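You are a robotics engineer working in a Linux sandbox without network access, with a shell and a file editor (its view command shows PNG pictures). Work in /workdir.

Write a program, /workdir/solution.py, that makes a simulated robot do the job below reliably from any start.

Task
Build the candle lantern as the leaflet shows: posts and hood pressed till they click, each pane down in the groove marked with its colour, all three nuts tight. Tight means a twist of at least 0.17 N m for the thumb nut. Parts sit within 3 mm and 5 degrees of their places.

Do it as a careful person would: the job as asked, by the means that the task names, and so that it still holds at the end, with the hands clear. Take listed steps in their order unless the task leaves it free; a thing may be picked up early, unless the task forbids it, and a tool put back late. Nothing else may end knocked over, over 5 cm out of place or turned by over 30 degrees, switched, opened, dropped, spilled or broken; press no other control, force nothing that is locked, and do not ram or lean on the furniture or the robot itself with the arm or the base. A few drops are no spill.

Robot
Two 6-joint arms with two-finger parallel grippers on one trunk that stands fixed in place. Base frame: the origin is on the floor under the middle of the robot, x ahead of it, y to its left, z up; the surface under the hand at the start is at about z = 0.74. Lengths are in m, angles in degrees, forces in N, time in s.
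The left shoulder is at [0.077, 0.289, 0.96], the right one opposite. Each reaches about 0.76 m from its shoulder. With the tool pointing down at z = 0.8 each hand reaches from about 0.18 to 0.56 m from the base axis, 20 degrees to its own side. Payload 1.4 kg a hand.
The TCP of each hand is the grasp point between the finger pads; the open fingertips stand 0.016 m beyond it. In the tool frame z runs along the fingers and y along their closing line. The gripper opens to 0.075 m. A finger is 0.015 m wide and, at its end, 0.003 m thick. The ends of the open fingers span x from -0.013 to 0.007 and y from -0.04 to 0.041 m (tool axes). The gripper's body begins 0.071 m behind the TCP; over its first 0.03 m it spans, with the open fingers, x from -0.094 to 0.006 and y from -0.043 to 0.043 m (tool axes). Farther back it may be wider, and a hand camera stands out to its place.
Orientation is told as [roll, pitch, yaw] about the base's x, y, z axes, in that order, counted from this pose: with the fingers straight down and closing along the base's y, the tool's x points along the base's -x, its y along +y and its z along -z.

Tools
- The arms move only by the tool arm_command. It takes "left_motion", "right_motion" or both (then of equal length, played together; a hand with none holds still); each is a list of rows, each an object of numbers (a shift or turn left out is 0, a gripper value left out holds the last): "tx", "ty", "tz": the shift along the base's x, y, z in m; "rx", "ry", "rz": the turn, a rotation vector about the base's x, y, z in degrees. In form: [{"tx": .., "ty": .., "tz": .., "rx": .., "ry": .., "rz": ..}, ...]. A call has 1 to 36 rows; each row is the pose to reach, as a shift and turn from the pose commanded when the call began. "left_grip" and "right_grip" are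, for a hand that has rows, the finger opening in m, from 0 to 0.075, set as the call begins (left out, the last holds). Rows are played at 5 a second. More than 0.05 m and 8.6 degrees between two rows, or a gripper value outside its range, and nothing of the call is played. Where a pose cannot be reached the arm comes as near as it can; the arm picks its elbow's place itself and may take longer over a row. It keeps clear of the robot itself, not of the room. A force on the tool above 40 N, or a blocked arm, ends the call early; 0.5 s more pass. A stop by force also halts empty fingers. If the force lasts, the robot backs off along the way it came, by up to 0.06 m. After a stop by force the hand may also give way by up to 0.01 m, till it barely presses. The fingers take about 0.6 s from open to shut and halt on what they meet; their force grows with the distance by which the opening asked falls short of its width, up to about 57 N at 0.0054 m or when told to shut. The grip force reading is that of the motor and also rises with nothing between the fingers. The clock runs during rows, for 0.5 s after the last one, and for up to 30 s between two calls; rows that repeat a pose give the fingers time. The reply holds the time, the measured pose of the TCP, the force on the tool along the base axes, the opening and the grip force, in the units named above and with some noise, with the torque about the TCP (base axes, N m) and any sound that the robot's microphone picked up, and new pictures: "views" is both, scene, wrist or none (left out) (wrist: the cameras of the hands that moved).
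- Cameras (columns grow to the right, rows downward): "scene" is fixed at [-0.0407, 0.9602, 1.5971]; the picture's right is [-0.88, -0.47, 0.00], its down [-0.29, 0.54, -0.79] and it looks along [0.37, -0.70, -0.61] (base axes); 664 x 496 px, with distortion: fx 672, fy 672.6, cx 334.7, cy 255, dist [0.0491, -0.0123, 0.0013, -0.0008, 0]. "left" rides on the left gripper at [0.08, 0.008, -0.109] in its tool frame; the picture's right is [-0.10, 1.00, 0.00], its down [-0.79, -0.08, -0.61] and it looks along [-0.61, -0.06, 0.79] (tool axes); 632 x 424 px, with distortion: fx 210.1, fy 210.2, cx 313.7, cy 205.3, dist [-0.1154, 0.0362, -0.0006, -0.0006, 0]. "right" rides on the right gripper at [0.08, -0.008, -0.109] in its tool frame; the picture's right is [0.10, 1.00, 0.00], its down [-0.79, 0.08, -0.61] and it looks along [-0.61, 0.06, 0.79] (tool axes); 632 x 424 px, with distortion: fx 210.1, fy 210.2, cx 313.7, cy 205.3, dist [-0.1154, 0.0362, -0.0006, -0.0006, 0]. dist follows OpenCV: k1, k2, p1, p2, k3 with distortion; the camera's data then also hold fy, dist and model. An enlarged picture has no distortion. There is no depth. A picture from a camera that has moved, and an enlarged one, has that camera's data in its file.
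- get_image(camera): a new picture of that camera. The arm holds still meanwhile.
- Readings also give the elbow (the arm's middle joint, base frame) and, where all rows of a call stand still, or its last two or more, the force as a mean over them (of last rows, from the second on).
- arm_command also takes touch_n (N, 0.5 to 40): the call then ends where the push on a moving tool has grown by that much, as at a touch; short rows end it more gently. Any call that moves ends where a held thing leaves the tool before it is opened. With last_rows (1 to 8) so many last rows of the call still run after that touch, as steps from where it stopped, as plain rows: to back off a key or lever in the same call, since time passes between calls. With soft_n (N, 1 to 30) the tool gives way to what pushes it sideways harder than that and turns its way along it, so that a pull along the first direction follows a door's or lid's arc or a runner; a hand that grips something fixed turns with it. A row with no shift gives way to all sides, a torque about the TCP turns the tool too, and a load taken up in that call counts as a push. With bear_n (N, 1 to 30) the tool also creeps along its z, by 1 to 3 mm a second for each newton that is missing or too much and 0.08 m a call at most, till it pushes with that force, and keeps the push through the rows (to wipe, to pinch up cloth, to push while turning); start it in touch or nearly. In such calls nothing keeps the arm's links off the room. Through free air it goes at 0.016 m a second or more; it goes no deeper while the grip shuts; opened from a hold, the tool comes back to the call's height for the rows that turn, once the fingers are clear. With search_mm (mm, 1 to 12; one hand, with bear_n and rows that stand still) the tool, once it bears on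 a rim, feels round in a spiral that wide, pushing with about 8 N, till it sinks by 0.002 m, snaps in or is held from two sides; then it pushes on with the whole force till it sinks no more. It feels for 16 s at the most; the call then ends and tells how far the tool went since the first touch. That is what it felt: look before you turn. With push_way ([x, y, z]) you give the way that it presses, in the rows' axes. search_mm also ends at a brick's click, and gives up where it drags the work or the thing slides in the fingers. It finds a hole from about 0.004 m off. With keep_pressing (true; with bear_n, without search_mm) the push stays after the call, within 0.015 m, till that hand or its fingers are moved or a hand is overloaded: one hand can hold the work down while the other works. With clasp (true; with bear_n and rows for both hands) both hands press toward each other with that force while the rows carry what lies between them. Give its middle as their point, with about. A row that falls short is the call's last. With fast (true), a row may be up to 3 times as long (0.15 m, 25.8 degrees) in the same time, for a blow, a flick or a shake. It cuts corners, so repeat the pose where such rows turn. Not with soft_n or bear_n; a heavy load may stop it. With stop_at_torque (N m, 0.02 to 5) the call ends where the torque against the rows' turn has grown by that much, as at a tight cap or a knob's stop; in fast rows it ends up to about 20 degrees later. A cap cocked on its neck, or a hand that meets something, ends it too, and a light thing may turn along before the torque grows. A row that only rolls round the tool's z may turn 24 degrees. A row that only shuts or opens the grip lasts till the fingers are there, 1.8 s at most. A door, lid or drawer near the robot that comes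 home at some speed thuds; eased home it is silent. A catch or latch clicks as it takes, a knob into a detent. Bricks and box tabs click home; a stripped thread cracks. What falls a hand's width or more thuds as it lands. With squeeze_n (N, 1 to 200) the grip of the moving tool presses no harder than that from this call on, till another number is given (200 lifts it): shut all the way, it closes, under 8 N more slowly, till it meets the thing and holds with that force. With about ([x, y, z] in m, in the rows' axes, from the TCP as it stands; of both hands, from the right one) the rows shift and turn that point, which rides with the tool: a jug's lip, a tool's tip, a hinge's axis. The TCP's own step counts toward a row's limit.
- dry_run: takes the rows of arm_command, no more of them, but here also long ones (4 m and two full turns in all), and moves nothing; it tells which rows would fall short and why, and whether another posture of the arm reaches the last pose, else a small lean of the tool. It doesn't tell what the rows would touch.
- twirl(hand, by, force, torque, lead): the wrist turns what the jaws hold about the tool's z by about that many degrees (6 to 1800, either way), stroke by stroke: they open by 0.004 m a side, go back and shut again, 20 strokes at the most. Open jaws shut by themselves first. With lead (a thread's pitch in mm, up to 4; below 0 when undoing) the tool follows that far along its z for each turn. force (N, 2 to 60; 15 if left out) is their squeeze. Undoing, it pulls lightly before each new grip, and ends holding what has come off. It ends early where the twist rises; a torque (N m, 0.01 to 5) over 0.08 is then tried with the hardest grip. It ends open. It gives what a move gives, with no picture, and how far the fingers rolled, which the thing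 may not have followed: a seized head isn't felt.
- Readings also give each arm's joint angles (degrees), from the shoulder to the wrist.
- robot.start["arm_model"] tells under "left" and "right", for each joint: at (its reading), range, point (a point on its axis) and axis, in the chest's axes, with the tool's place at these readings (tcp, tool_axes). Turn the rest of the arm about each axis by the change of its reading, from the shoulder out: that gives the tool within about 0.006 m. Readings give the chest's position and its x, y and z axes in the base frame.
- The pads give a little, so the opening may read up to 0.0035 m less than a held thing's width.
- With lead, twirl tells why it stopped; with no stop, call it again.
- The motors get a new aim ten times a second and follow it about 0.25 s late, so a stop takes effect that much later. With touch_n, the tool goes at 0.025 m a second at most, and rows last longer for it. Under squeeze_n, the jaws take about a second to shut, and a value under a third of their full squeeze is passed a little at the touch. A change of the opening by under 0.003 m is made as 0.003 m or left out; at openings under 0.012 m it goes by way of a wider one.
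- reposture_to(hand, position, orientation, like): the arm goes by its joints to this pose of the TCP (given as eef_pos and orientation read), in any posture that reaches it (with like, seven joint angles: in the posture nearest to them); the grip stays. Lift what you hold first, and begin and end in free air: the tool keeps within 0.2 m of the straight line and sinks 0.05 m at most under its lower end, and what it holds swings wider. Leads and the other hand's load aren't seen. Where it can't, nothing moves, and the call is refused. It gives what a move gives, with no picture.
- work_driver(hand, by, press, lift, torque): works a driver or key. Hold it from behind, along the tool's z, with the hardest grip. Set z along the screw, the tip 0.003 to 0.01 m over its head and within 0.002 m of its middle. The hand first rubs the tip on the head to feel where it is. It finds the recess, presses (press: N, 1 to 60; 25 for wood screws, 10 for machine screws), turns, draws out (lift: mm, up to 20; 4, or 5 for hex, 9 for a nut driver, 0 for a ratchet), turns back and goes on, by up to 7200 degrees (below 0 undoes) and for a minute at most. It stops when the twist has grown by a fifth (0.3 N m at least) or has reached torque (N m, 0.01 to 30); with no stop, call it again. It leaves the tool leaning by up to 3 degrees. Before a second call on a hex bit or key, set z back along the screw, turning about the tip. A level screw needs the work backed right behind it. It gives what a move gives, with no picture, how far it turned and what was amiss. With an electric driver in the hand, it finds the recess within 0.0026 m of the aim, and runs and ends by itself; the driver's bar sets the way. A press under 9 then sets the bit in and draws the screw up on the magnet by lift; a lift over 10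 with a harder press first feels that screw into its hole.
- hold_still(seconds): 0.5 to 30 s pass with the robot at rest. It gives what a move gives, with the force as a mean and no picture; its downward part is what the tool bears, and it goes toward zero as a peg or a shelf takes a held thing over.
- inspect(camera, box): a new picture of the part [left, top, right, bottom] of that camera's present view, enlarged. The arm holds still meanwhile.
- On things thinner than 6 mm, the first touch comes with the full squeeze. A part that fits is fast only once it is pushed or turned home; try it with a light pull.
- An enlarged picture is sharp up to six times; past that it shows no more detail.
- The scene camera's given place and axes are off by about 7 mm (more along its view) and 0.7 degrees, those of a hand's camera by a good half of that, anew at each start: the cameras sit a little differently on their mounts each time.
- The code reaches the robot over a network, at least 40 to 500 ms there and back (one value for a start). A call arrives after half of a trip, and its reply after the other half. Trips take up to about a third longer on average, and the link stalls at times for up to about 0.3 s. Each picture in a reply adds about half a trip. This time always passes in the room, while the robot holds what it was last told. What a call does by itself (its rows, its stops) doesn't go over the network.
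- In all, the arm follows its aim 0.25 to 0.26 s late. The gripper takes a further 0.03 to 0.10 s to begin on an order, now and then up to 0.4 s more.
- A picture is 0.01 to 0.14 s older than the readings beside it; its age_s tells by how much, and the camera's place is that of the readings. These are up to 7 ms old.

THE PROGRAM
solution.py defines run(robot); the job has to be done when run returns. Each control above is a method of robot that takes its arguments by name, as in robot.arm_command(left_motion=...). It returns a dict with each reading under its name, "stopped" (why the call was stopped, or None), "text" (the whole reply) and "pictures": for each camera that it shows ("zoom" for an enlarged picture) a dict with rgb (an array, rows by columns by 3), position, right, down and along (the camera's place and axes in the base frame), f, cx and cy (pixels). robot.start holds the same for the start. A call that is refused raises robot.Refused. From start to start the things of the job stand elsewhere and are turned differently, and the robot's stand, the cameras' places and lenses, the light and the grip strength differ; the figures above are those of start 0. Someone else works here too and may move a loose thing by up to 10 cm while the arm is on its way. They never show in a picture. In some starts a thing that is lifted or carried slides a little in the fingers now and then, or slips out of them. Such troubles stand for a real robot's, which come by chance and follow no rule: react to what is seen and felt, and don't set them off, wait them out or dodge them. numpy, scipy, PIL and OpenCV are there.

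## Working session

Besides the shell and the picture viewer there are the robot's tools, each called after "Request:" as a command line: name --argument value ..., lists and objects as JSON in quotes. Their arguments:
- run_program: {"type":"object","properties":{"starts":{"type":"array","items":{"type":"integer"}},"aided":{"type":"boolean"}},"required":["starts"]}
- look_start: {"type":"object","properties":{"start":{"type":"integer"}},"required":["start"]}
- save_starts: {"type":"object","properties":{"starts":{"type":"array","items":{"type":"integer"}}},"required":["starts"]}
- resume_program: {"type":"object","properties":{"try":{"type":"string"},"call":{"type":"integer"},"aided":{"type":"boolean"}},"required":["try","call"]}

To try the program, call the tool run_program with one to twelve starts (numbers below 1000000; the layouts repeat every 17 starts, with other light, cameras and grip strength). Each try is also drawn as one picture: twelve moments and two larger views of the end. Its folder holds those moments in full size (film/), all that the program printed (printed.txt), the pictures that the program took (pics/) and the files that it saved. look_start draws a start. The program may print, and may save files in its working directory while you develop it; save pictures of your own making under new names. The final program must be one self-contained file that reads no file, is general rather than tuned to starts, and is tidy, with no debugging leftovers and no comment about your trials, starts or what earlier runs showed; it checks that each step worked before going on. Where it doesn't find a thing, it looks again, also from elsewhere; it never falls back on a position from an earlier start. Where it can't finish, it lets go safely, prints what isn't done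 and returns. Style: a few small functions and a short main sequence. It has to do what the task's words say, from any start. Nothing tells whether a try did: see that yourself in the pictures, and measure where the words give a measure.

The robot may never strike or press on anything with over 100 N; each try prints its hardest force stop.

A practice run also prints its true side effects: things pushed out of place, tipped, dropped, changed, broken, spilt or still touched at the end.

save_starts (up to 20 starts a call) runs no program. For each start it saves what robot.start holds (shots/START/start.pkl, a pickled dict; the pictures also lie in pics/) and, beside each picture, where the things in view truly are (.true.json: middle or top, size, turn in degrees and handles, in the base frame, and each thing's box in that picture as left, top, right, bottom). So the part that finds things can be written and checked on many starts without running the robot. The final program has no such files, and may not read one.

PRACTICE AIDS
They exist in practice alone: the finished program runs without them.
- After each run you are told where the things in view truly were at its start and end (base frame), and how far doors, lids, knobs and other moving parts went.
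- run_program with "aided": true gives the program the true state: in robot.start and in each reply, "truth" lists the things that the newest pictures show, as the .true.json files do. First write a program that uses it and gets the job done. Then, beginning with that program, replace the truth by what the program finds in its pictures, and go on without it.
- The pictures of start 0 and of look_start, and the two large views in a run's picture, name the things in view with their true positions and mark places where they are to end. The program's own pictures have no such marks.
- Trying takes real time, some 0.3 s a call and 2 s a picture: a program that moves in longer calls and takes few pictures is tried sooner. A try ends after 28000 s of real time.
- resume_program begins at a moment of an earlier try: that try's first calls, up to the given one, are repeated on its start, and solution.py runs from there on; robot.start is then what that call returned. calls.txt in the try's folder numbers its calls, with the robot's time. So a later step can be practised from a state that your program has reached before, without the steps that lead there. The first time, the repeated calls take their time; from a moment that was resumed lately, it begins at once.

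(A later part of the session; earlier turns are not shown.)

```bash
cd /workdir && cat src/e_cell.py src/f_survey.py
```

```text
# ---------------------------------------------------------------- the table and what is on it

class Thing:
    """A part or a rack.  It stands free, or goes along with a parent: a thing or an arm."""

    def __init__(self, kind, place, parent=None):
        self.kind, self.children, self.parent, self.orange, self.done = kind, [], None, None, False
        self.put(place, parent)
        self.home = parent, self.local

    def put(self, place, parent=None):
        if self.parent:
            self.parent.children.remove(self)
        if parent:
            parent.children.append(self)
        self.parent, self.local = parent, inverse(parent.place) @ place if parent else place

    @property
    def place(self):
        return self.parent.place @ self.local if self.parent else self.local

    @property
    def skin(self):
        return apply(self.place, self.whole().skin)

    @property
    def middle(self):
        skin = self.skin
        return (skin.min(0) + skin.max(0)) / 2

    def whole(self):
        """The thing's shape together with that of its children."""
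        return sum((child.whole().at(child.local) for child in self.children), self.kind.shape)

    def family(self):
        return [self, *self.children]


@dataclass
class Sighting:
    """A thing (or None, for the fingers) as a camera saw it."""
    camera: Camera
    posture: tuple
    thing: Thing
    seen: np.ndarray
    weight: np.ndarray

    def misfit(self):
        """The weighted misfit, and its slopes by the camera's errors and by the thing's place."""
        place, slopes = self.camera.placed(self.posture)
        target = self.thing.place if self.thing else self.camera.places(*self.posture)[-1]
        if not self.thing:
            slopes[:, :36] = 0
        return (self.weight @ gap(self.seen, inverse(place) @ target),
                -self.weight @ carry(inverse(target)) @ slopes, self.weight[:, (0, 1, 5)])


class Cell:
    """The robot and all that is known of the table."""

    def __init__(self, robot):
        self.scene, self.arms = Camera(robot, 'scene'), [Arm(robot, 'left'), Arm(robot, 'right')]
        self.things, self.sightings, self.edge, self.marks = [], [], None, {}

    def all(self, kind):
        return [thing for thing in self.things if thing.kind is kind]

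    @property
    def lantern(self):
        return self.all(BASE)[0]

    def other(self, arm):
        return self.arms[arm is self.arms[0]]

    def shapes(self, without=()):
        return [t.kind.shape.at(t.place) for t in self.things if t not in without]

    def hiders(self, without=()):
        return [body for shape in self.shapes([*without, *self.all(PANE)]) for body in shape.solids]

    def obstacles(self, without=()):
        return np.concatenate([shape.skin for shape in self.shapes(without)] + [np.zeros((1, 3))])

    def look(self, camera, points, margin):
        view = camera.look(points, margin)
        for arm in self.arms:
            view.hiders += arm.shape().solids[:7] if arm is camera else (arm.shape() + arm.limbs()).solids
        return view

    def fit(self, thing, views, spread):
        return fit(views, thing.whole(), thing.place, spread, self.hiders(thing.family()))

    def note(self, view, thing, found):
        """Keep a fit for the calibration."""
        cover = np.linalg.inv(found.firmness + np.eye(6)) + doubt(0.0003, 0.0003, 0.1, 0.1) ** 2
        self.sightings.append(Sighting(view.camera, view.posture, thing, inverse(view.place) @ found.place,
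                                       np.linalg.cholesky(np.linalg.inv(cover)).T))

    def calibrate(self):
        """Find the errors of cameras and arms, and the places of the things, that fit all sightings."""
        cameras = [self.scene, *self.arms]
        things = list(dict.fromkeys(s.thing for s in self.sightings if s.thing))
        ends = np.cumsum([0] + [len(c.errors) for c in cameras] + [3] * len(things))
        columns = {owner: slice(a, b) for owner, a, b in zip(cameras + things, ends, ends[1:])}
        sizes = np.concatenate([c.sizes for c in cameras] + [np.ones(3 * len(things))])
        for tolerance in (1e6, 1e3, 100, 30):
            firmness, pull = np.diag(sizes ** -2.0), np.zeros(len(sizes))
            for camera in cameras:
                pull[columns[camera]] = (camera.usual - camera.errors) / camera.sizes ** 2
            for sighting in self.sightings:
                misfit, by_camera, by_thing = sighting.misfit()
                slopes = np.zeros((6, len(sizes)))
                slopes[:, columns[sighting.camera]] = by_camera
                if sighting.thing:
                    slopes[:, columns[sighting.thing]] = by_thing
                trust = 1 / (1 + misfit @ misfit / tolerance)
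                firmness += trust * slopes.T @ slopes
                pull -= trust * slopes.T @ misfit
            step = np.linalg.solve(firmness, pull)
            for camera in cameras:
                own = columns[camera]
                camera.errors = camera.errors + step[own]
                camera.spread = np.linalg.cholesky(np.linalg.inv(firmness[own, own]))
            for thing in things:
                x, y, turn = step[columns[thing]]
                thing.put(nudge(thing.place, (x, y, 0, 0, 0, turn)))


def blur_of(view, place):
    """How far a thing may seem off in a view, for want of knowing the camera's place."""
    return joined(carry(inverse(place)) @ view.camera.placed(view.posture)[1] @ view.camera.spread,
                  doubt(0.0007, 0.0007, 0.15, 0.15))


# ---------------------------------------------------------------- moving without touching

# The room that each solid of the hand needs, and that it would like to have.
NEEDS = np.array([-0.001] * 2 + [0.001] * 4 + [0.004] * 4)
LIKES = np.array([0.003] * 2 + [0.008] * 4 + [0.018] * 4)


def crowding(places, opening, obstacles, margin=0.0, load=()):
    """How much the arm is crowded in a posture: 0 if it is free, infinite if it would touch."""
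    tool, solids = places[-1], hand_shape(round(min(opening, WIDE), 3)).solids + list(load)
    near = apply(inverse(tool), obstacles[norm(obstacles - tool[:3, 3]) < 0.25])
    rooms = []
    for body in solids:
        close = near[norm(near - body.middle) < body.radius + 0.03]
        distances = (close @ body.faces[:, :3].T + body.faces[:, 3]).max(1)
        rooms.append(distances.min(initial=(body.corners @ tool[2, :3]).min() + tool[2, 3] - TABLE))
    elbow, wrist = places[2:4, :3, 3]
    joints = [wrist, (2 * wrist + elbow) / 3, (wrist + 2 * elbow) / 3]
    rooms.append(min(min(norm(obstacles - joint).min(), joint[2] - TABLE) for joint in joints) - 0.05)
    needs, likes = (np.r_[limits, [limits[2]] * len(load), limits[-1]] for limits in (NEEDS, LIKES))
    if (rooms < needs).any():
        return np.inf
    return 2 * (np.maximum((likes + margin - rooms) / (likes + margin - needs), 0) ** 2).sum()


def strain(angles):
    """How awkward a posture is."""
    bend = (angles[2] - STRAIGHT) / DEGREE
    return 2 * (max(0, 45 - bend) / 33) ** 2 + (angles[4] / 1.1) ** 2 + 0.6 * (angles[5] / 1.9) ** 4


def ascent(arm, angles):
    """Postures from this one upward, drawn in where the arm must."""
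    tool, path = arm.places(angles)[-1], [angles]
    inward = unit((arm.shoulder - tool)[:3, 3] * (1, 1, 0))
    while tool[2, 3] < TABLE + 0.4:
        for step in (UP, unit(2 * UP + inward), unit(UP + inward), unit(UP + 2 * inward), inward):
            higher = arm.solve(pose(0.016 * step) @ tool)
            if higher is not None:
                break
        else:
            break
        tool = pose(0.016 * step) @ tool
        path.append(higher)
    return path


def joint_line(arm, start, end):
    change = gap(arm.places(start)[-1], arm.places(end)[-1])
    count = int(max(norm(change[:3]) / 0.03, norm(change[3:]) / (7 * DEGREE), abs(end - start).max() / 0.15)) + 1
    return np.linspace(start, end, count + 1)


def travel(cell, arm, angles, opening=None):
    """Go up, across and down to a posture, as high as it takes to clear everything."""
    other = cell.other(arm)
    obstacles = np.r_[cell.obstacles(arm.children), other.shape().skin[::3], other.limbs().skin[::13]]
    load = [body.at(thing.local) for thing in arm.children for body in thing.kind.shape.solids]
    width, routes = max(arm.opening, opening or 0), []
    up, down = ascent(arm, arm.angles), ascent(arm, angles)
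    heights = [np.array([arm.places(a)[-1, 2, 3] for a in path[:-1]]) for path in (up, down)]

    def tightness(posture, margin):
        return min(crowding(arm.places(posture), width, obstacles, margin, load), 100)

    upright_cost = functools.lru_cache(None)(lambda k, n: tightness((up, down)[k][n], 0))
    for height in np.arange(TABLE, TABLE + 0.43, 0.032):
        rise, fall = (int((h < height).sum()) for h in heights)
        across = joint_line(arm, up[rise], down[fall])
        tight = sum(tightness(posture, 0.014) for posture in np.linspace(across[0], across[-1], 2 * len(across)))
        passed = sum(upright_cost(k, n) for k, count in enumerate((rise, fall)) for n in range(2, count))
        routes.append((tight + passed + 0.03 * (rise + fall), [*up[1:rise + 1], *across, across[-1], *down[fall::-1]]))
        if tight < 0.2:
            break
    cost, path = min(routes, key=lambda route: route[0])
    say(f'travel {arm.name} cost {cost:.2f} rows {len(path)} of {len(routes)}')  #DEV
    if cost >= 100:
        raise Trouble('no free way')
    arm.glide(path, opening)
    if abs(arm.angles - angles).max() > 0.1:
        raise Trouble('the arm falls short')


def parking(arm):
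    return np.array([42 * arm.side, 2, 6, -14, 0, -7 * arm.side]) * DEGREE


def parked(arm):
    return abs(arm.angles - parking(arm)).max() < 0.1


def park(cell, arm):
    if not parked(arm):
        travel(cell, arm, parking(arm))


def go_alone(cell, arm, angles, opening=None):
    """Travel with the other arm out of the way."""
    park(cell, cell.other(arm))
    travel(cell, arm, angles, opening)


def gazing(point, distance, yaw, tilt, lean, roll=0):
    """The tool's place for its camera to see a point, lean degrees off the fingers' direction."""
    axes = (pointing((0, 0, 0), yaw, tilt) @ turned(roll))[:3, :3]
    return pose(point - axes @ (distance * np.array([-np.sin(lean * DEGREE), 0, np.cos(lean * DEGREE)])
                                + (0.08, 0, -0.109)), axes)


def bearing_to(arm, point):
    return heading(point[:2] - arm.shoulder[:2, 3])


def aloft(arm, tool):
    """The angles for a place of the tool that is well above all on the table, or None."""
    lowest = min(tool[2, 3], (tool @ arm.mount)[2, 3])
    return arm.solve(tool) if lowest > TABLE + 0.21 and tool[0, 3] > 0.2 and tool[1, 3] * arm.side > -0.12 else None


# ---------------------------------------------------------------- finding things

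LANDMARKS = (BASE, ROOF, FRAME, POST_RACK, PANE_RACK)
LOOSE = (CUP, HOOD, NUT, NUT, NUT, CANDLE)
SEEN, SURE = 0.3, 0.42
LOOKALIKES = {
    BASE: [pose(), turned(60)],
    ROOF: [pose(), turned(60)],
    PANE_RACK: [pose((k * PITCH, 0, 0)) for k in (-1, 0, 1)],
    POST_RACK: [pose((0, k * PITCH, 0)) @ turned(a) for k in (-1, 0, 1) for a in (0, 180)]}


def table_spots(point, radius, step):
    x, y = np.mgrid[0.24:0.84:step, -0.6:0.6:step]
    spots = np.c_[x.ravel(), y.ravel(), np.full(x.size, TABLE)]
    return spots[norm((spots - point)[:, :2]) < radius]


def clearance(points, obstacles):
    """How far each point lies from the nearest obstacle, seen from above."""
    return cKDTree(obstacles[:, :2]).query(points[:, :2])[0]


def new_thing(kind, place):
    thing = Thing(kind, place)
    for part, local in RACKED.get(kind, ()):
        Thing(part, place @ local, thing)
    return thing


def upright(place):
    return standing(place[:3, 3], heading(place[:3, 0]))


def candidates(cell, views, thing, point=0, radius=2):
    """Fits of a thing that may stand at any free spot near a point, the best first."""
    kind, shape, hiders = thing.kind, thing.whole(), cell.hiders(thing.family())
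    spots = table_spots(point, radius, 0.008 if kind in LANDMARKS else 0.004)
    obstacles = cell.obstacles(thing.family())
    spots = spots[clearance(spots, obstacles[obstacles[:, 2] < TABLE + 0.06]) > 0.01]
    starts = [turned(heading(thing.place[:3, 0]) + a - kind.period / 2) for a in range(0, kind.period or 1, 12)]
    fits = [fit(views, shape, guess, joined(doubt(0.005, 0.002, 0.3, 7), 0.3 * blur_of(views[0], guess)), hiders)
            for guess in scan(views, shape, kind.hue, starts, spots, hiders)]
    return sorted(fits, key=lambda found: -found.quality)


def scene_views(cell):
    for arm in cell.arms:
        park(cell, arm)
    return [cell.look(cell.scene, np.array([0.53, y, TABLE]), 0.3) for y in (0.3, 0, -0.3)]


def hand_views(cell):
    """Wide pictures of the table from the hands, one place after the other."""
    for x, y, tilt in ((0.48, 0.3, 10), (0.7, 0.35, 35), (0.42, 0.1, 5), (0.64, 0.08, 30)):
        for arm in cell.arms:
            point = np.array([x, y * arm.side, TABLE])
            yield view_from_above(cell, arm, point, 0.24, tilt)


def view_from_above(cell, arm, point, radius, tilt=10):
    for tilt, distance in itertools.product(range(tilt, 70, 5), (0.42, 0.47, 0.37)):
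        angles = aloft(arm, gazing(point, distance, bearing_to(arm, point), tilt, 12))
        if angles is not None and strain(angles) < 2:
            (travel if abs(point[1]) > 0.25 else go_alone)(cell, arm, angles)
            break
    return cell.look(arm, point, radius)


def find_landmarks(cell):
    missing = list(LANDMARKS)
    for views in itertools.chain([scene_views(cell)], ([view] for view in hand_views(cell))):
        things = [new_thing(kind, pose()) for kind in missing]
        finds = [(found, thing) for thing in things for found in candidates(cell, views, thing)]
        for found, thing in sorted(finds, key=lambda find: 0.1 * (find[1].kind is FRAME) - find[0].quality):
            free = clearance(apply(found.place, thing.kind.shape.skin), cell.obstacles()).min() > 0.003
            if found.quality > SURE and thing.kind in missing and free:
                thing.put(upright(found.place))
                cell.things += thing.family()
                missing.remove(thing.kind)
        if not missing:
            return
    raise Trouble('not found: ' + ', '.join(kind.name for kind in missing))


def note_scene(cell):
    """Let the fixed camera see the large things."""
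    for thing in cell.things:
        if thing.kind in (BASE, ROOF, FRAME, POST_RACK):
            view = cell.look(cell.scene, thing.skin, 0.03)
            found = cell.fit(thing, [view], joined(blur_of(view, thing.place), doubt(0.004, 0.001, 0.1, 1.5)))
            if found.quality > SURE:
                cell.note(view, thing, found)
                cell.calibrate()


def calibrate_arm(cell, arm, random):
    """Look at the fingers and at the large things, each time from where there is most to learn."""
    marks = cell.all(BASE) + [t for t in cell.things if t.kind in (ROOF, FRAME, POST_RACK) and t.place[1, 3] * arm.side > 0]
    choices = []
    for thing, point in [(t, t.middle) for t in marks] * 150:
        sample = random.uniform((0.22, -80, 0, 5, -35), (0.36, 80, 55, 22, 35))
        angles = aloft(arm, gazing(point, sample[0], bearing_to(arm, point) + sample[1], *sample[2:]))
        if angles is not None and strain(angles) < 2:
            slopes = carry(inverse(thing.place)) @ arm.placed((angles, np.zeros(6)))[1]
            choices.append((thing, angles, np.linalg.solve(doubt(0.0005, 0.0005, 0.15, 0.15), slopes)))

    def worth(choice):
        thing, angles, slopes = choice
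        news, known = slopes @ arm.spread, sum(s.thing is thing and s.camera is arm for s in cell.sightings)
        return (np.linalg.slogdet(np.eye(6) + news @ news.T)[1] - 0.5 * abs(angles - arm.angles).max()
                - known * (0.5 if thing.kind is BASE else 1.5))

    for count in range(22):
        done = [s for s in cell.sightings if s.camera is arm]
        if len(done) >= 15:
            return
        choice = max((c for c in choices if count > 2 or c[0].kind is BASE), key=worth)
        choices = [c for c in choices if c is not choice]
        thing, angles, _ = choice
        travel(cell, arm, angles, WIDE)
        if sum(s.thing is None for s in done) < 2:
            view = arm.look(arm.place[:3, 3], 0.045)
            tool = arm.places(*view.posture)[-1]
            found = fit([view], finger_shape(arm.opening), tool, doubt(0.004, 0.005, 0.4, 0.4))
            if found.quality > SEEN:
                cell.note(view, None, found)
        view = cell.look(arm, thing.skin, 0.04 if count < 2 else 0.015)
        found = cell.fit(thing, [view], joined(blur_of(view, thing.place), doubt(0.004, 0.001, 0.1, 1.5)))
        if found.quality > SEEN:
            cell.note(view, thing, found)
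            cell.calibrate()
    raise Trouble(f'the {arm.name} camera does not make out the parts')


def close_views(cell, thing):
    """Pictures of a thing from near by, the most promising first."""
    point, choices = thing.middle, []
    hiders, skin = cell.hiders(thing.family()), apply(thing.place, thing.kind.shape.skin[::7])
    for arm, yaw, tilt, distance in itertools.product(cell.arms, (0, -35, 35), (5, 20, 35, 50), (0.27, 0.33, 0.4)):
        tool = gazing(point, distance, bearing_to(arm, point) + yaw, tilt, 12)
        angles = None if arm.children else aloft(arm, tool)
        if angles is not None:
            blocked = hidden(skin, (tool @ arm.mount)[:3, 3], hiders).mean()
            choices.append((5 * blocked + 10 * distance + 0.3 * strain(angles) - point[1] * arm.side, arm, angles))
    for _, arm, angles in sorted(choices, key=lambda choice: choice[0])[:12:3]:
        go_alone(cell, arm, angles, WIDE)
        yield cell.look(arm, thing.skin, 0.03)


def settle(cell, thing):
    """Tell a thing's place from those in which it looks nearly the same."""
    changes = LOOKALIKES[thing.kind]
    shape, hiders, scores = thing.whole(), cell.hiders(thing.family()), np.zeros(len(changes))
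    for view in close_views(cell, thing):
        found = cell.fit(thing, [view], joined(blur_of(view, thing.place), doubt(0.008, 0.001, 0.1, 2)))
        if found.quality > SEEN:
            thing.put(upright(found.place))
            scores += [Outline(view, shape, p, hiders).measure(p, 1)[2].mean() for p in found.place @ changes]
        say('settle',scores)  #DEV
        if np.ptp(np.sort(scores)[-2:]) > 0.015:
            return thing.put(thing.place @ changes[scores.argmax()])
    raise Trouble(f'it is unclear how the {thing.kind.name} stands')


def redness(view, points, hiders):
    """How much red exceeds green at those of the points that show."""
    points = points[view.shows(view.project(points)) & ~hidden(points, view.place[:3, 3], hiders + view.hiders)]
    red, green = (view.gather(view.light.transpose(2, 0, 1), k, points) for k in (0, 1))
    return (red - green) / (red + green + 1e-3)


def read_colours(cell, thing, patches):
    """Which three of six patches (points, and the solids that spoil their look) are orange."""
    samples = [[] for _ in patches]
    for view in close_views(cell, thing):
        found = cell.fit(thing, [view], joined(blur_of(view, thing.place), doubt(0.002, 0.001, 0.1, 1)))
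        shift, eye = found.place @ inverse(thing.place), view.place[:3, 3]
        for sample, (points, others) in zip(samples, patches):
            points = apply(shift, points)
            sample.extend(redness(view, points[~hidden(2 * points - eye, eye, others)], cell.hiders(thing.family())))
        if min(map(len, samples)) >= 10:
            levels = np.array([np.median(sample) for sample in samples])
            say('levels',levels)  #DEV
            if np.diff(np.sort(levels))[2] > 0.12:
                return levels > np.median(levels)
    raise Trouble(f'the colours on the {thing.kind.name} are unclear')


def read_marks(cell, base):
    mark = np.r_[oblong(0.002, 0.012, 0.016), oblong(0.002, 0.007, 0.016), oblong(0.002, 0.002, 0.016)]
    marks = read_colours(cell, base, [(apply(base.place @ corner(a, MARK_RADIUS, 0), mark), []) for a in SIDES])
    cell.marks = dict(zip(SIDES, marks))


def read_panes(cell, rack):
    panes = rack.children
    face = np.array([(0, y, z) for y in np.linspace(-0.023, 0.023, 9) for z in np.linspace(0.04, 0.122, 14)])
    patches = [(apply(pane.place, face), [PANE.shape.solids[0].at(p.place) for p in panes if p is not pane])
               for pane in panes]
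    for pane, orange in zip(panes, read_colours(cell, rack, patches)):
        pane.orange = orange


def find_edge(cell, views):
    """The table's front edge is where its bright top begins."""
    x, y = np.mgrid[0.15:0.45:0.002, -0.4:0.4:0.02]
    points, rises = np.stack([x, y, np.full(x.shape, TABLE)], -1), 0
    for view in views:
        light = view.gather(view.light.transpose(2, 0, 1), 1, points)
        rise = (light[4:] - light[:-4]) / (light[4:] + light[:-4] + 0.02)
        rises += np.where(np.minimum(light[4:], light[:-4]) > 0, np.clip(rise, -0.5, 0.5), 0).sum(1)
    cell.edge = x[2 + rises.argmax(), 0]


def find_loose(cell):
    missing, views, more = list(LOOSE), scene_views(cell), hand_views(cell)
    for count in (4, 2, 2):
        views += itertools.islice(more, count)
        for kind in dict.fromkeys(missing):
            for found in candidates(cell, views, Thing(kind, pose())):
                free = clearance(apply(found.place, kind.shape.skin), cell.obstacles()).min() > 0.001
                if kind in missing and free and found.quality > SURE:
                    cell.things.append(Thing(kind, upright(found.place)))
                    missing.remove(kind)
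        if not missing:
            return find_edge(cell, views)
    raise Trouble('not found: ' + ', '.join(kind.name for kind in missing))


def survey(cell):
    random = np.random.default_rng(len(cell.sightings))
    cell.things, cell.sightings = [], []
    find_landmarks(cell)
    note_scene(cell)
    for arm in cell.arms:
        calibrate_arm(cell, arm, random)
        park(cell, arm)
    for kind in LOOKALIKES:
        settle(cell, *cell.all(kind))
    find_loose(cell)


def searching_views(cell, point):
    """Ever more pictures of the table: first around a point, then all over."""
    free = [arm for arm in cell.arms if not arm.children]
    arm = min(free, key=lambda arm: norm(point - arm.shoulder[:3, 3]))
    views = [view_from_above(cell, arm, point, 0.17)]
    yield views, 0.15
    views = views + scene_views(cell)
    yield views, 0.25
    more = hand_views(cell)
    for _ in range(2):
        views = views + list(itertools.islice(more, 4))
        yield views, 2


def find_again(cell, thing, nooks=()):
    """Find a thing that may have moved: where it was, in one of the nooks (holder, place), or on the table."""
    point, hiders = standing(thing.place[:3, 3])[:3, 3], cell.hiders(thing.family())
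    for views, radius in searching_views(cell, point):
        finds = [(fit(views, thing.whole(), place, joined(blur_of(views[0], place), doubt(0.003, 0.002, 1, 2)), hiders),
                  holder) for holder, place in nooks]
        finds += [(found, None) for found in candidates(cell, views, thing, point, radius)]
        found, holder = max(finds, key=lambda find: find[0].quality, default=(Fit(None, None, 0), None))
        if found.quality > SURE:
            say('FOUND', thing.kind.name, found.quality, holder and holder.kind.name, found.place[:3, 3] - thing.place[:3, 3])  #DEV
            last = thing.place
            thing.put(found.place if holder else upright(found.place), holder)
            if thing.kind in LOOKALIKES and norm(gap(last, found.place) * (10, 10, 0, 0, 0, 1)) > 0.1:
                settle(cell, thing)
                thing.put(min(thing.place @ thing.kind.turns(), key=lambda place: norm(gap(last, place)[3:])))
            return
    raise Trouble(f'the {thing.kind.name} is lost')
```

```bash
cd /workdir && cat src/g_plan.py src/h_skills.py
```

```text
# ---------------------------------------------------------------- choosing arms, grips and places

TILTS = (10, 18, 26, 34, 42, 49, 54, 60, 65)
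HOVER = 0.01


@dataclass
class Plan:
    """An arm, the tool's place in the part's axes, and the part's places at the start and the end."""
    cost: float
    tilt: float = 90
    arm: Arm = None
    hold: np.ndarray = None
    start: np.ndarray = None
    end: np.ndarray = None


def holding(grip, yaw, tilt):
    """The tool's place in a part's axes: the pads' middle line at the point, their lowest corner at the floor."""
    past = (grip.point[2] - grip.floor - 0.007 * np.sin(tilt * DEGREE)) / np.cos(tilt * DEGREE)
    tool = pointing(grip.point, yaw, tilt) @ pose((0, 0, max(past, 0.004) - 0.016))
    return raised(tool, grip.floor - apply(tool, np.array([0.007, 0, 0.016]))[2])


def holds(kind):
    return [(tilt, holding(kind.grip, yaw, tilt)) for tilt in TILTS for yaw in kind.grip.yaws]


def easiest(arm, places, hold, rise, opening, obstacles):
    """The cost of the place where the hand gets best at a part and can rise with it, and that place."""
    options, best = [], (np.inf, None)
    for place in places:
        high = arm.solve(raised(place @ hold, rise))
        low = high if high is None else arm.solve(place @ hold)
        if low is not None:
            options.append(((strain(high) + strain(low)) / 2, place, (low, (low + high) / 2, high)))
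    for cost, place, postures in sorted(options, key=lambda option: option[0]):
        for posture in postures:
            if cost < best[0]:
                cost += crowding(arm.places(posture), opening, obstacles)
        if cost < best[0]:
            best = cost, place
    return best


def lift_for(thing):
    """How far a thing must go straight up to come free."""
    return 0.034 if not thing.parent or thing.parent.kind is not BASE else thing.kind.mouths[0] + HOVER


def plan(cell, thing, end, rise):
    """The best way to bring a thing to an end, coming down there by rise."""
    kind, best = thing.kind, Plan(np.inf)
    starts, ends = thing.place @ kind.turns(), end @ kind.turns()
    here, there = cell.obstacles(), cell.obstacles([thing])
    if thing.parent in cell.arms:
        hold = inverse(thing.local)
        cost, end = easiest(thing.parent, ends, hold, rise, kind.grip.width + 0.012, there)
        return Plan(cost, 0, thing.parent, hold, thing.place, end) if cost < np.inf else best
    for (tilt, hold), arm in itertools.product(holds(kind), cell.arms):
        cost = (tilt / 40) ** 2
        if cost < best.cost:
            taking, start = easiest(arm, starts, hold, lift_for(thing), kind.grip.width + 0.02, here)
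            if cost + taking < best.cost:
                putting, end = easiest(arm, ends, hold, rise, kind.grip.width + 0.012, there)
                if cost + taking + putting < best.cost:
                    best = Plan(cost + taking + putting, tilt, arm, hold, start, end)
    return best


def free_spots(cell, thing, kept_free=np.zeros((0, 3))):
    """Places on the table with room around them, those in easy reach first."""
    spots = table_spots(0, 2, 0.02)
    spots = spots[(spots[:, 0] > cell.edge + 0.035) & (spots[:, 0] < 0.62) & (abs(spots[:, 1]) < 0.48)]
    room = clearance(spots, np.r_[cell.obstacles([thing]), kept_free]) - np.ptp(thing.skin[:, :2], axis=0).max() / 2
    reach = np.min([norm((spots - arm.shoulder[:3, 3])[:, :2]) for arm in cell.arms], 0)
    costs = abs(reach - 0.37) + 2 * np.maximum(0.05 - room, 0) + 0.15 * norm(spots - thing.middle)
    costs[room < 0.015] = np.inf
    while costs.min() < np.inf:
        spot = spots[costs.argmin()]
        costs[norm(spots - spot) < 0.05] = np.inf
        yield standing(spot, heading(thing.place[:3, 0]))


def station(cell):
    """Where to build: near the edge between the racks, turned so that the arms reach all the sides."""
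    base, choices = cell.lantern, []
    fixed = np.concatenate([t.skin for t in cell.things if t.kind in LANDMARKS and t is not base])
    for x, y in itertools.product(max(cell.edge + 0.08, 0.39) + np.arange(3) * 0.01, np.arange(-0.06, 0.16, 0.005)):
        place = standing((x, y), bearing_to(cell.arms[0], np.array([x, y])) + 72)
        room = clearance(footprint(place), fixed).min()
        choices.append((abs(y - 0.04) + 3 * x + 4 * max(0.022 - room, 0) + (room < 0.004), place))
    return min(choices, key=lambda choice: choice[0])[1]


def footprint(place):
    return np.concatenate([polygon(48, radius, 0) for radius in (0.092, 0.07, 0.045, 0.02)]) + place[:3, 3]


def viewpoint(cell, thing, way, rise):
    """The posture in which the free hand best watches a thing go to the end of its way."""
    watcher, hand = cell.other(way.arm), hand_shape(round(thing.kind.grip.width, 3))
    hands = [hand.at(raised(way.end @ way.hold, height)) for height in (0, rise, rise + 0.04)]
    obstacles = np.concatenate([cell.obstacles([thing]), way.arm.limbs().skin[::13]] + [h.skin[::3] for h in hands])
    sights = [apply(raised(way.end, height), thing.kind.shape.skin[::9]) for height in (0, rise)]
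    point, hiders = (sights[1].mean(0) + cell.lantern.middle) / 2, cell.hiders([thing])
    own_line = unit((way.end @ way.hold @ way.arm.mount - way.end)[:2, 3])
    choices = []
    for yaw, tilt, distance in itertools.product((0, -25, 25, -50, 50), (20, 35, 50), (0.28, 0.33, 0.38)):
        choices.append(aloft(watcher, gazing(point, distance, bearing_to(watcher, point) + yaw, tilt, 18)))

    def cost(angles):
        places = watcher.places(angles)
        eye = (places[-1] @ watcher.mount)[:3, 3]
        blocked = sum(hidden(points, eye, hiders + shape.solids).mean() for points, shape in zip(sights, hands))
        return (0.5 * strain(angles) + 2 * blocked + 2 * (own_line @ unit((eye - way.end[:3, 3])[:2])) ** 2
                + 5 * norm(eye - point) + 3 * crowding(places, WIDE, obstacles, 0.06)
                + 0.3 * abs(angles - watcher.angles).max())

    return min((angles for angles in choices if angles is not None), key=cost)


# ---------------------------------------------------------------- taking and putting

def rise_by(arm, height):
    arm.glide(ascent(arm, arm.angles)[:2 + int(height / 0.016)])


def press(arm, point, force):
    """Bear down at a point without leaning the hand, unless that asks too much of the wrist."""
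    beyond = arm.bearing(arm.angles, point, -force * UP)
    if abs(beyond).max() < 12 * DEGREE:
        aim = arm.aiming(arm.angles) + beyond
        arm.play([*np.linspace(arm.aim, aim, 3 + int(force / 4))[1:], aim])


def grasp(cell, thing, way):
    """Look at a thing from above, go down to it and shut the fingers on it."""
    arm, grip = way.arm, thing.kind.grip
    thing.put(way.start, thing.parent)
    go_alone(cell, arm, ascent(arm, *arm.way([thing.place @ way.hold]))[:5][-1], grip.width + 0.02)
    view = cell.look(arm, thing.skin, 0.012)
    lean = 1.2 if thing.parent else 0.2
    found = cell.fit(thing, [view], joined(blur_of(view, thing.place), doubt(0.003, 0.0005, lean, 1.5)))
    if found.quality < SEEN:
        raise Trouble(f'the {thing.kind.name} is not where it was')
    thing.put(found.place, thing.parent)
    tool = thing.place @ way.hold
    arm.glide(ascent(arm, *arm.way([tool]))[3:0:-1])
    for _ in range(3):
        arm.move(tool)
        if norm(gap(arm.place, tool)[:3]) < 0.0013:
            break
    arm.grip(0)
    say('grasped', thing.kind.name, arm.opening)  #DEV
    if not arm.grips(thing.kind):
        raise Trouble(f'the fingers missed the {thing.kind.name}')
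    arm.relax()
    offset = apply(inverse(arm.place), tool[:3, 3]) * (1, 0, 1)
    thing.put(arm.place @ pose(offset) @ inverse(way.hold), arm)


def take(cell, thing, way):
    if not way.arm:
        raise Trouble(f'no hand can bring the {thing.kind.name} there')
    if thing.parent is not way.arm:
        lift = lift_for(thing)
        grasp(cell, thing, way)
        way.arm.expect_weight(thing.kind.weight)
        way.arm.move(raised(way.arm.place, lift), 0.006)


def release(thing, parent=None):
    arm = thing.parent
    arm.expect_weight(0)
    arm.relax()
    thing.put(thing.place, parent)
    arm.grip(thing.kind.grip.width + 0.012)


def looseness(thing):
    """How far a held thing may have slid and turned between the pads."""
    if thing.kind is BASE:
        return carry(pose(thing.kind.grip.point)) @ doubt(0.002, 0.002, 4, 8)
    return carry(inverse(thing.local)) @ np.diag([0.003, 0.0004, 0.003, 0.006, 0.04, 0.006])


def see_held(cell, thing, slack=1):
    found = cell.fit(thing, [cell.look(thing.parent, thing.skin, 0.015 * slack)], slack * looseness(thing))
    if found.quality < SEEN:
        raise Trouble(f'the {thing.kind.name} has slipped')
    thing.put(found.place, thing.parent)


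def set_down(cell, thing, place):
    """Put a held thing on the table."""
    arm = thing.parent
    see_held(cell, thing)
    travel(cell, arm, *arm.way([raised(place, 0.025) @ inverse(thing.local)]))
    see_held(cell, thing)
    arm.move(raised(place, 0.007) @ inverse(thing.local))
    arm.expect_weight(0)
    arm.move(raised(place, -0.002) @ inverse(thing.local), 0.003, False)
    release(thing)
    thing.put(upright(thing.place))
    rise_by(arm, 0.05)


# ---------------------------------------------------------------- fitting parts to the lantern

def register(cell, view, leads):
    """Make the lantern and a view of it agree, by moving the lantern if the view leads, else the view."""
    lantern = cell.lantern
    spread = joined(blur_of(view, lantern.place), doubt(0.002, 0.001, 0.2, 1))
    found = cell.fit(lantern, [view], spread)
    if found.quality < SEEN:
        return False
    if leads:
        lantern.put(found.place)
    view.place = lantern.place @ inverse(found.place) @ view.place
    cover = np.linalg.inv(found.firmness + np.linalg.inv(spread @ spread.T))
    view.blur = carry(lantern.place) @ joined(np.linalg.cholesky(cover), doubt(0.0001, 0.0001, 0.02, 0.02))
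    return True


def measure(cell, arm, thing):
    """Find a thing's place at the lantern with both hands' cameras, in the frame of the working arm."""
    points = np.r_[cell.lantern.skin[::5], thing.skin[::5]]
    views = [cell.look(camera, points, 0.006) for camera in (arm, cell.other(arm)) if not parked(camera)]
    views = [view for view in views if register(cell, view, view.camera is arm)]
    if not views:
        raise Trouble('the lantern is not where it was')
    spread = looseness(thing) if thing.parent is views[0].camera else doubt(0.003, 0.003, 2, 2)
    firm, slid = (cell.fit(thing, views, joined(share * spread, carry(inverse(thing.place)) @ views[0].blur))
                  for share in (0.25, 1.3))
    found = slid if slid.quality > firm.quality + 0.08 else firm
    if found.quality < SEEN:
        raise Trouble(f'the {thing.kind.name} is not where it should be')
    thing.put(found.place, thing.parent)


def off_seat(cell, thing, seat):
    """How far a thing is from its seat: sideways, in height, and in degrees."""
    miss = gap(cell.lantern.place @ seat, thing.place)
    say('    off', (miss[:3] * 1e3).round(1), (miss[3:] / DEGREE).round(1))  #DEV
    return norm(miss[:2]), miss[2], norm(miss[3:6 if thing.kind.period else 5]) / DEGREE


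def lower_to(cell, thing, seat, height, step=0.006, free=True):
    thing.parent.move(raised(cell.lantern.place @ seat, height) @ inverse(thing.local), step, free)


def enter(cell, thing, seat, mouth):
    """Line a held thing up above a mouth and lower it in; where it stands on the rim, try again."""
    for attempt in range(4):
        for height in (0.008, 0.004, 0.006, 0.003, 0.003):
            lower_to(cell, thing, seat, mouth + height, free=mouth == thing.kind.mouths[0])
            measure(cell, thing.parent, thing)
            aside, _, degrees = off_seat(cell, thing, seat)
            if aside < 0.0011 and degrees < 1.2 and height < 0.007:
                break
        lower_to(cell, thing, seat, max(mouth - 0.007, -0.002), 0.003, False)
        if off_seat(cell, thing, seat)[1] < mouth - 0.003:
            return
        measure(cell, thing.parent, thing)
        if off_seat(cell, thing, seat)[1] < mouth - 0.004:
            return
        say('RIM', thing.kind.name, mouth)  #DEV
    raise Trouble(f'the {thing.kind.name} does not go in')


def push_home(cell, thing, seat):
    """Lower a thing to its seat and press it lightly, or ever harder till it clicks."""
    arm = thing.parent
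    lower_to(cell, thing, seat, -0.002, 0.008, False)
    off_seat(cell, thing, seat)  #DEV
    point, arm.clicked = apply(thing.place, np.array(thing.kind.grip.point)), False
    for force in (12, 15, 18, 21, 25, 29) if thing.kind.clicks else (5,):
        if not arm.clicked:
            press(arm, point, force)
            say('    pressed', force)  #DEV
    off_seat(cell, thing, seat)  #DEV


def insert(cell, thing, way):
    """Take a thing, lower it into the seat at the end of its way, and see that it stays there."""
    take(cell, thing, way)
    kind, arm, lantern = thing.kind, way.arm, cell.lantern
    seat, rise = inverse(lantern.place) @ way.end, kind.mouths[0] + HOVER
    travel(cell, arm, *arm.way([raised(way.end, rise) @ inverse(thing.local)]))
    travel(cell, cell.other(arm), viewpoint(cell, thing, way, rise), WIDE)
    measure(cell, arm, thing)
    off_seat(cell, thing, seat)  #DEV
    for mouth in kind.mouths:
        enter(cell, thing, seat, mouth)
    push_home(cell, thing, seat)
    thing.done = kind.clicks and arm.clicked
    release(thing)
    rise_by(arm, 0.03)
    if not thing.done:
        measure(cell, arm, thing)
        aside, height, degrees = off_seat(cell, thing, seat)
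        say('SEATED', kind.name, (1e3 * gap(lantern.place @ seat, thing.place)[:3]).round(1), '%.1f' % degrees)  #DEV
        if aside > 0.005 or degrees > 5 or height > (0.0015 if kind.clicks else 0.0055):
            raise Trouble(f'the {kind.name} does not sit in its place')
    thing.put(lantern.place @ seat, lantern)
    lantern.put(upright(lantern.place))


# ---------------------------------------------------------------- screwing the nuts down

NUT_OPENING = NUT.grip.width + 0.012
TIGHT = 0.27


def stroke(cell, arm, nut, hold):
    """The longest run of postures, 8 degrees apart, in which a hand can turn a nut clockwise."""
    obstacles, runs = cell.obstacles([nut]), [[]]
    for angle in range(0, 720, 8):
        angles = arm.solve(raised(nut.place, 0.001) @ turned(-angle) @ hold)
        if angles is not None and strain(angles) < 2.5 and crowding(arm.places(angles), NUT_OPENING, obstacles) < 1:
            runs[-1].append(angles)
        else:
            runs.append([])
    return max(runs, key=len)


def turn(arm, path, force=0):
    """Turn a nut along a path, bearing lightly on it.  Returns the twist against the turn."""
    aims = [aim + arm.bearing(angles, arm.place[:3, 3], -force * UP) for aim, angles in zip(arm.leading(path)[0], path)]
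    arm.play(aims + aims[-1:] * 2)
    say('    turn', len(path), arm.reply[arm.name + '_ft_torque'], arm.reply[arm.name + '_wrist_force'], arm.opening, ((path[-1] - arm.angles) / DEGREE).round(1))  #DEV
    return arm.reply[arm.name + '_ft_torque'][2]


def tighten(arm, path, idle):
    """Turn a nut in small steps with the hardest grip, if it resists.  Returns whether it is tight."""
    arm.grip(0)
    twists = []
    for start, end in zip(path, path[1:]):
        for angles in ((start + end) / 2, end):
            twists.append(turn(arm, [angles]) - idle)
            if len(twists) > 2 and not 0.06 < np.mean(twists[-2:]) < TIGHT - 0.02:
                return twists[-1] > 0.2
    return np.mean(twists[-2:]) > 0.22


def reach_nut(cell, nut):
    """Put the open hand that can turn it farthest around a nut.  Returns the arm and its stroke."""
    choices = [(arm, holding(NUT.grip, 0, tilt), tilt) for arm in cell.arms for tilt in (10, 18, 26)]
    arm, hold, _ = max(choices, key=lambda choice: len(stroke(cell, choice[0], nut, choice[1])) - choice[2] / 4)
    path = stroke(cell, arm, nut, hold)
    say('STROKE', arm.name, _, len(path))  #DEV
    if len(path) < 10:
        raise Trouble('no hand can turn the nut')
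    go_alone(cell, arm, ascent(arm, path[len(path) // 2])[:3][-1], NUT_OPENING)
    register(cell, cell.look(arm, cell.lantern.skin, 0.006), True)
    path = stroke(cell, arm, nut, hold)
    arm.glide(ascent(arm, path[len(path) // 2])[1::-1])
    return arm, path


def screw_down(cell, nut, seat):
    """Run a nut down with a grip so light that it slips once the nut is home, then tighten it."""
    nut.local = seat
    arm, path = reach_nut(cell, nut)
    idle, degrees, at = [], 0, len(path) // 2
    while degrees < 3600:
        arm.glide(path[at::-1], free=False)
        arm.grip(0, 8)
        if not arm.grips(NUT):
            raise Trouble('the fingers missed the nut')
        nearly = degrees > 1700
        at = len(path) - (6 if nearly else 1)
        idle.append(turn(arm, path[:at + 1], 0 if nearly else 1))
        degrees += 8 * at
        if nearly and tighten(arm, path[at:], np.median(idle)):
            break
        arm.relax()
        arm.grip(NUT_OPENING)
    else:
        raise Trouble('the nut does not get tight')
    arm.relax()
    arm.grip(NUT_OPENING)
    rise_by(arm, 0.03)
    measure(cell, arm, nut)
    height, nut.local = off_seat(cell, nut, seat)[1], seat
    cell.lantern.put(upright(cell.lantern.place))
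    say('TIGHT after', degrees, 'height %.1f' % (1e3 * height))  #DEV
    if height > 0.003:
        raise Trouble('the nut is stuck on its rod')
```

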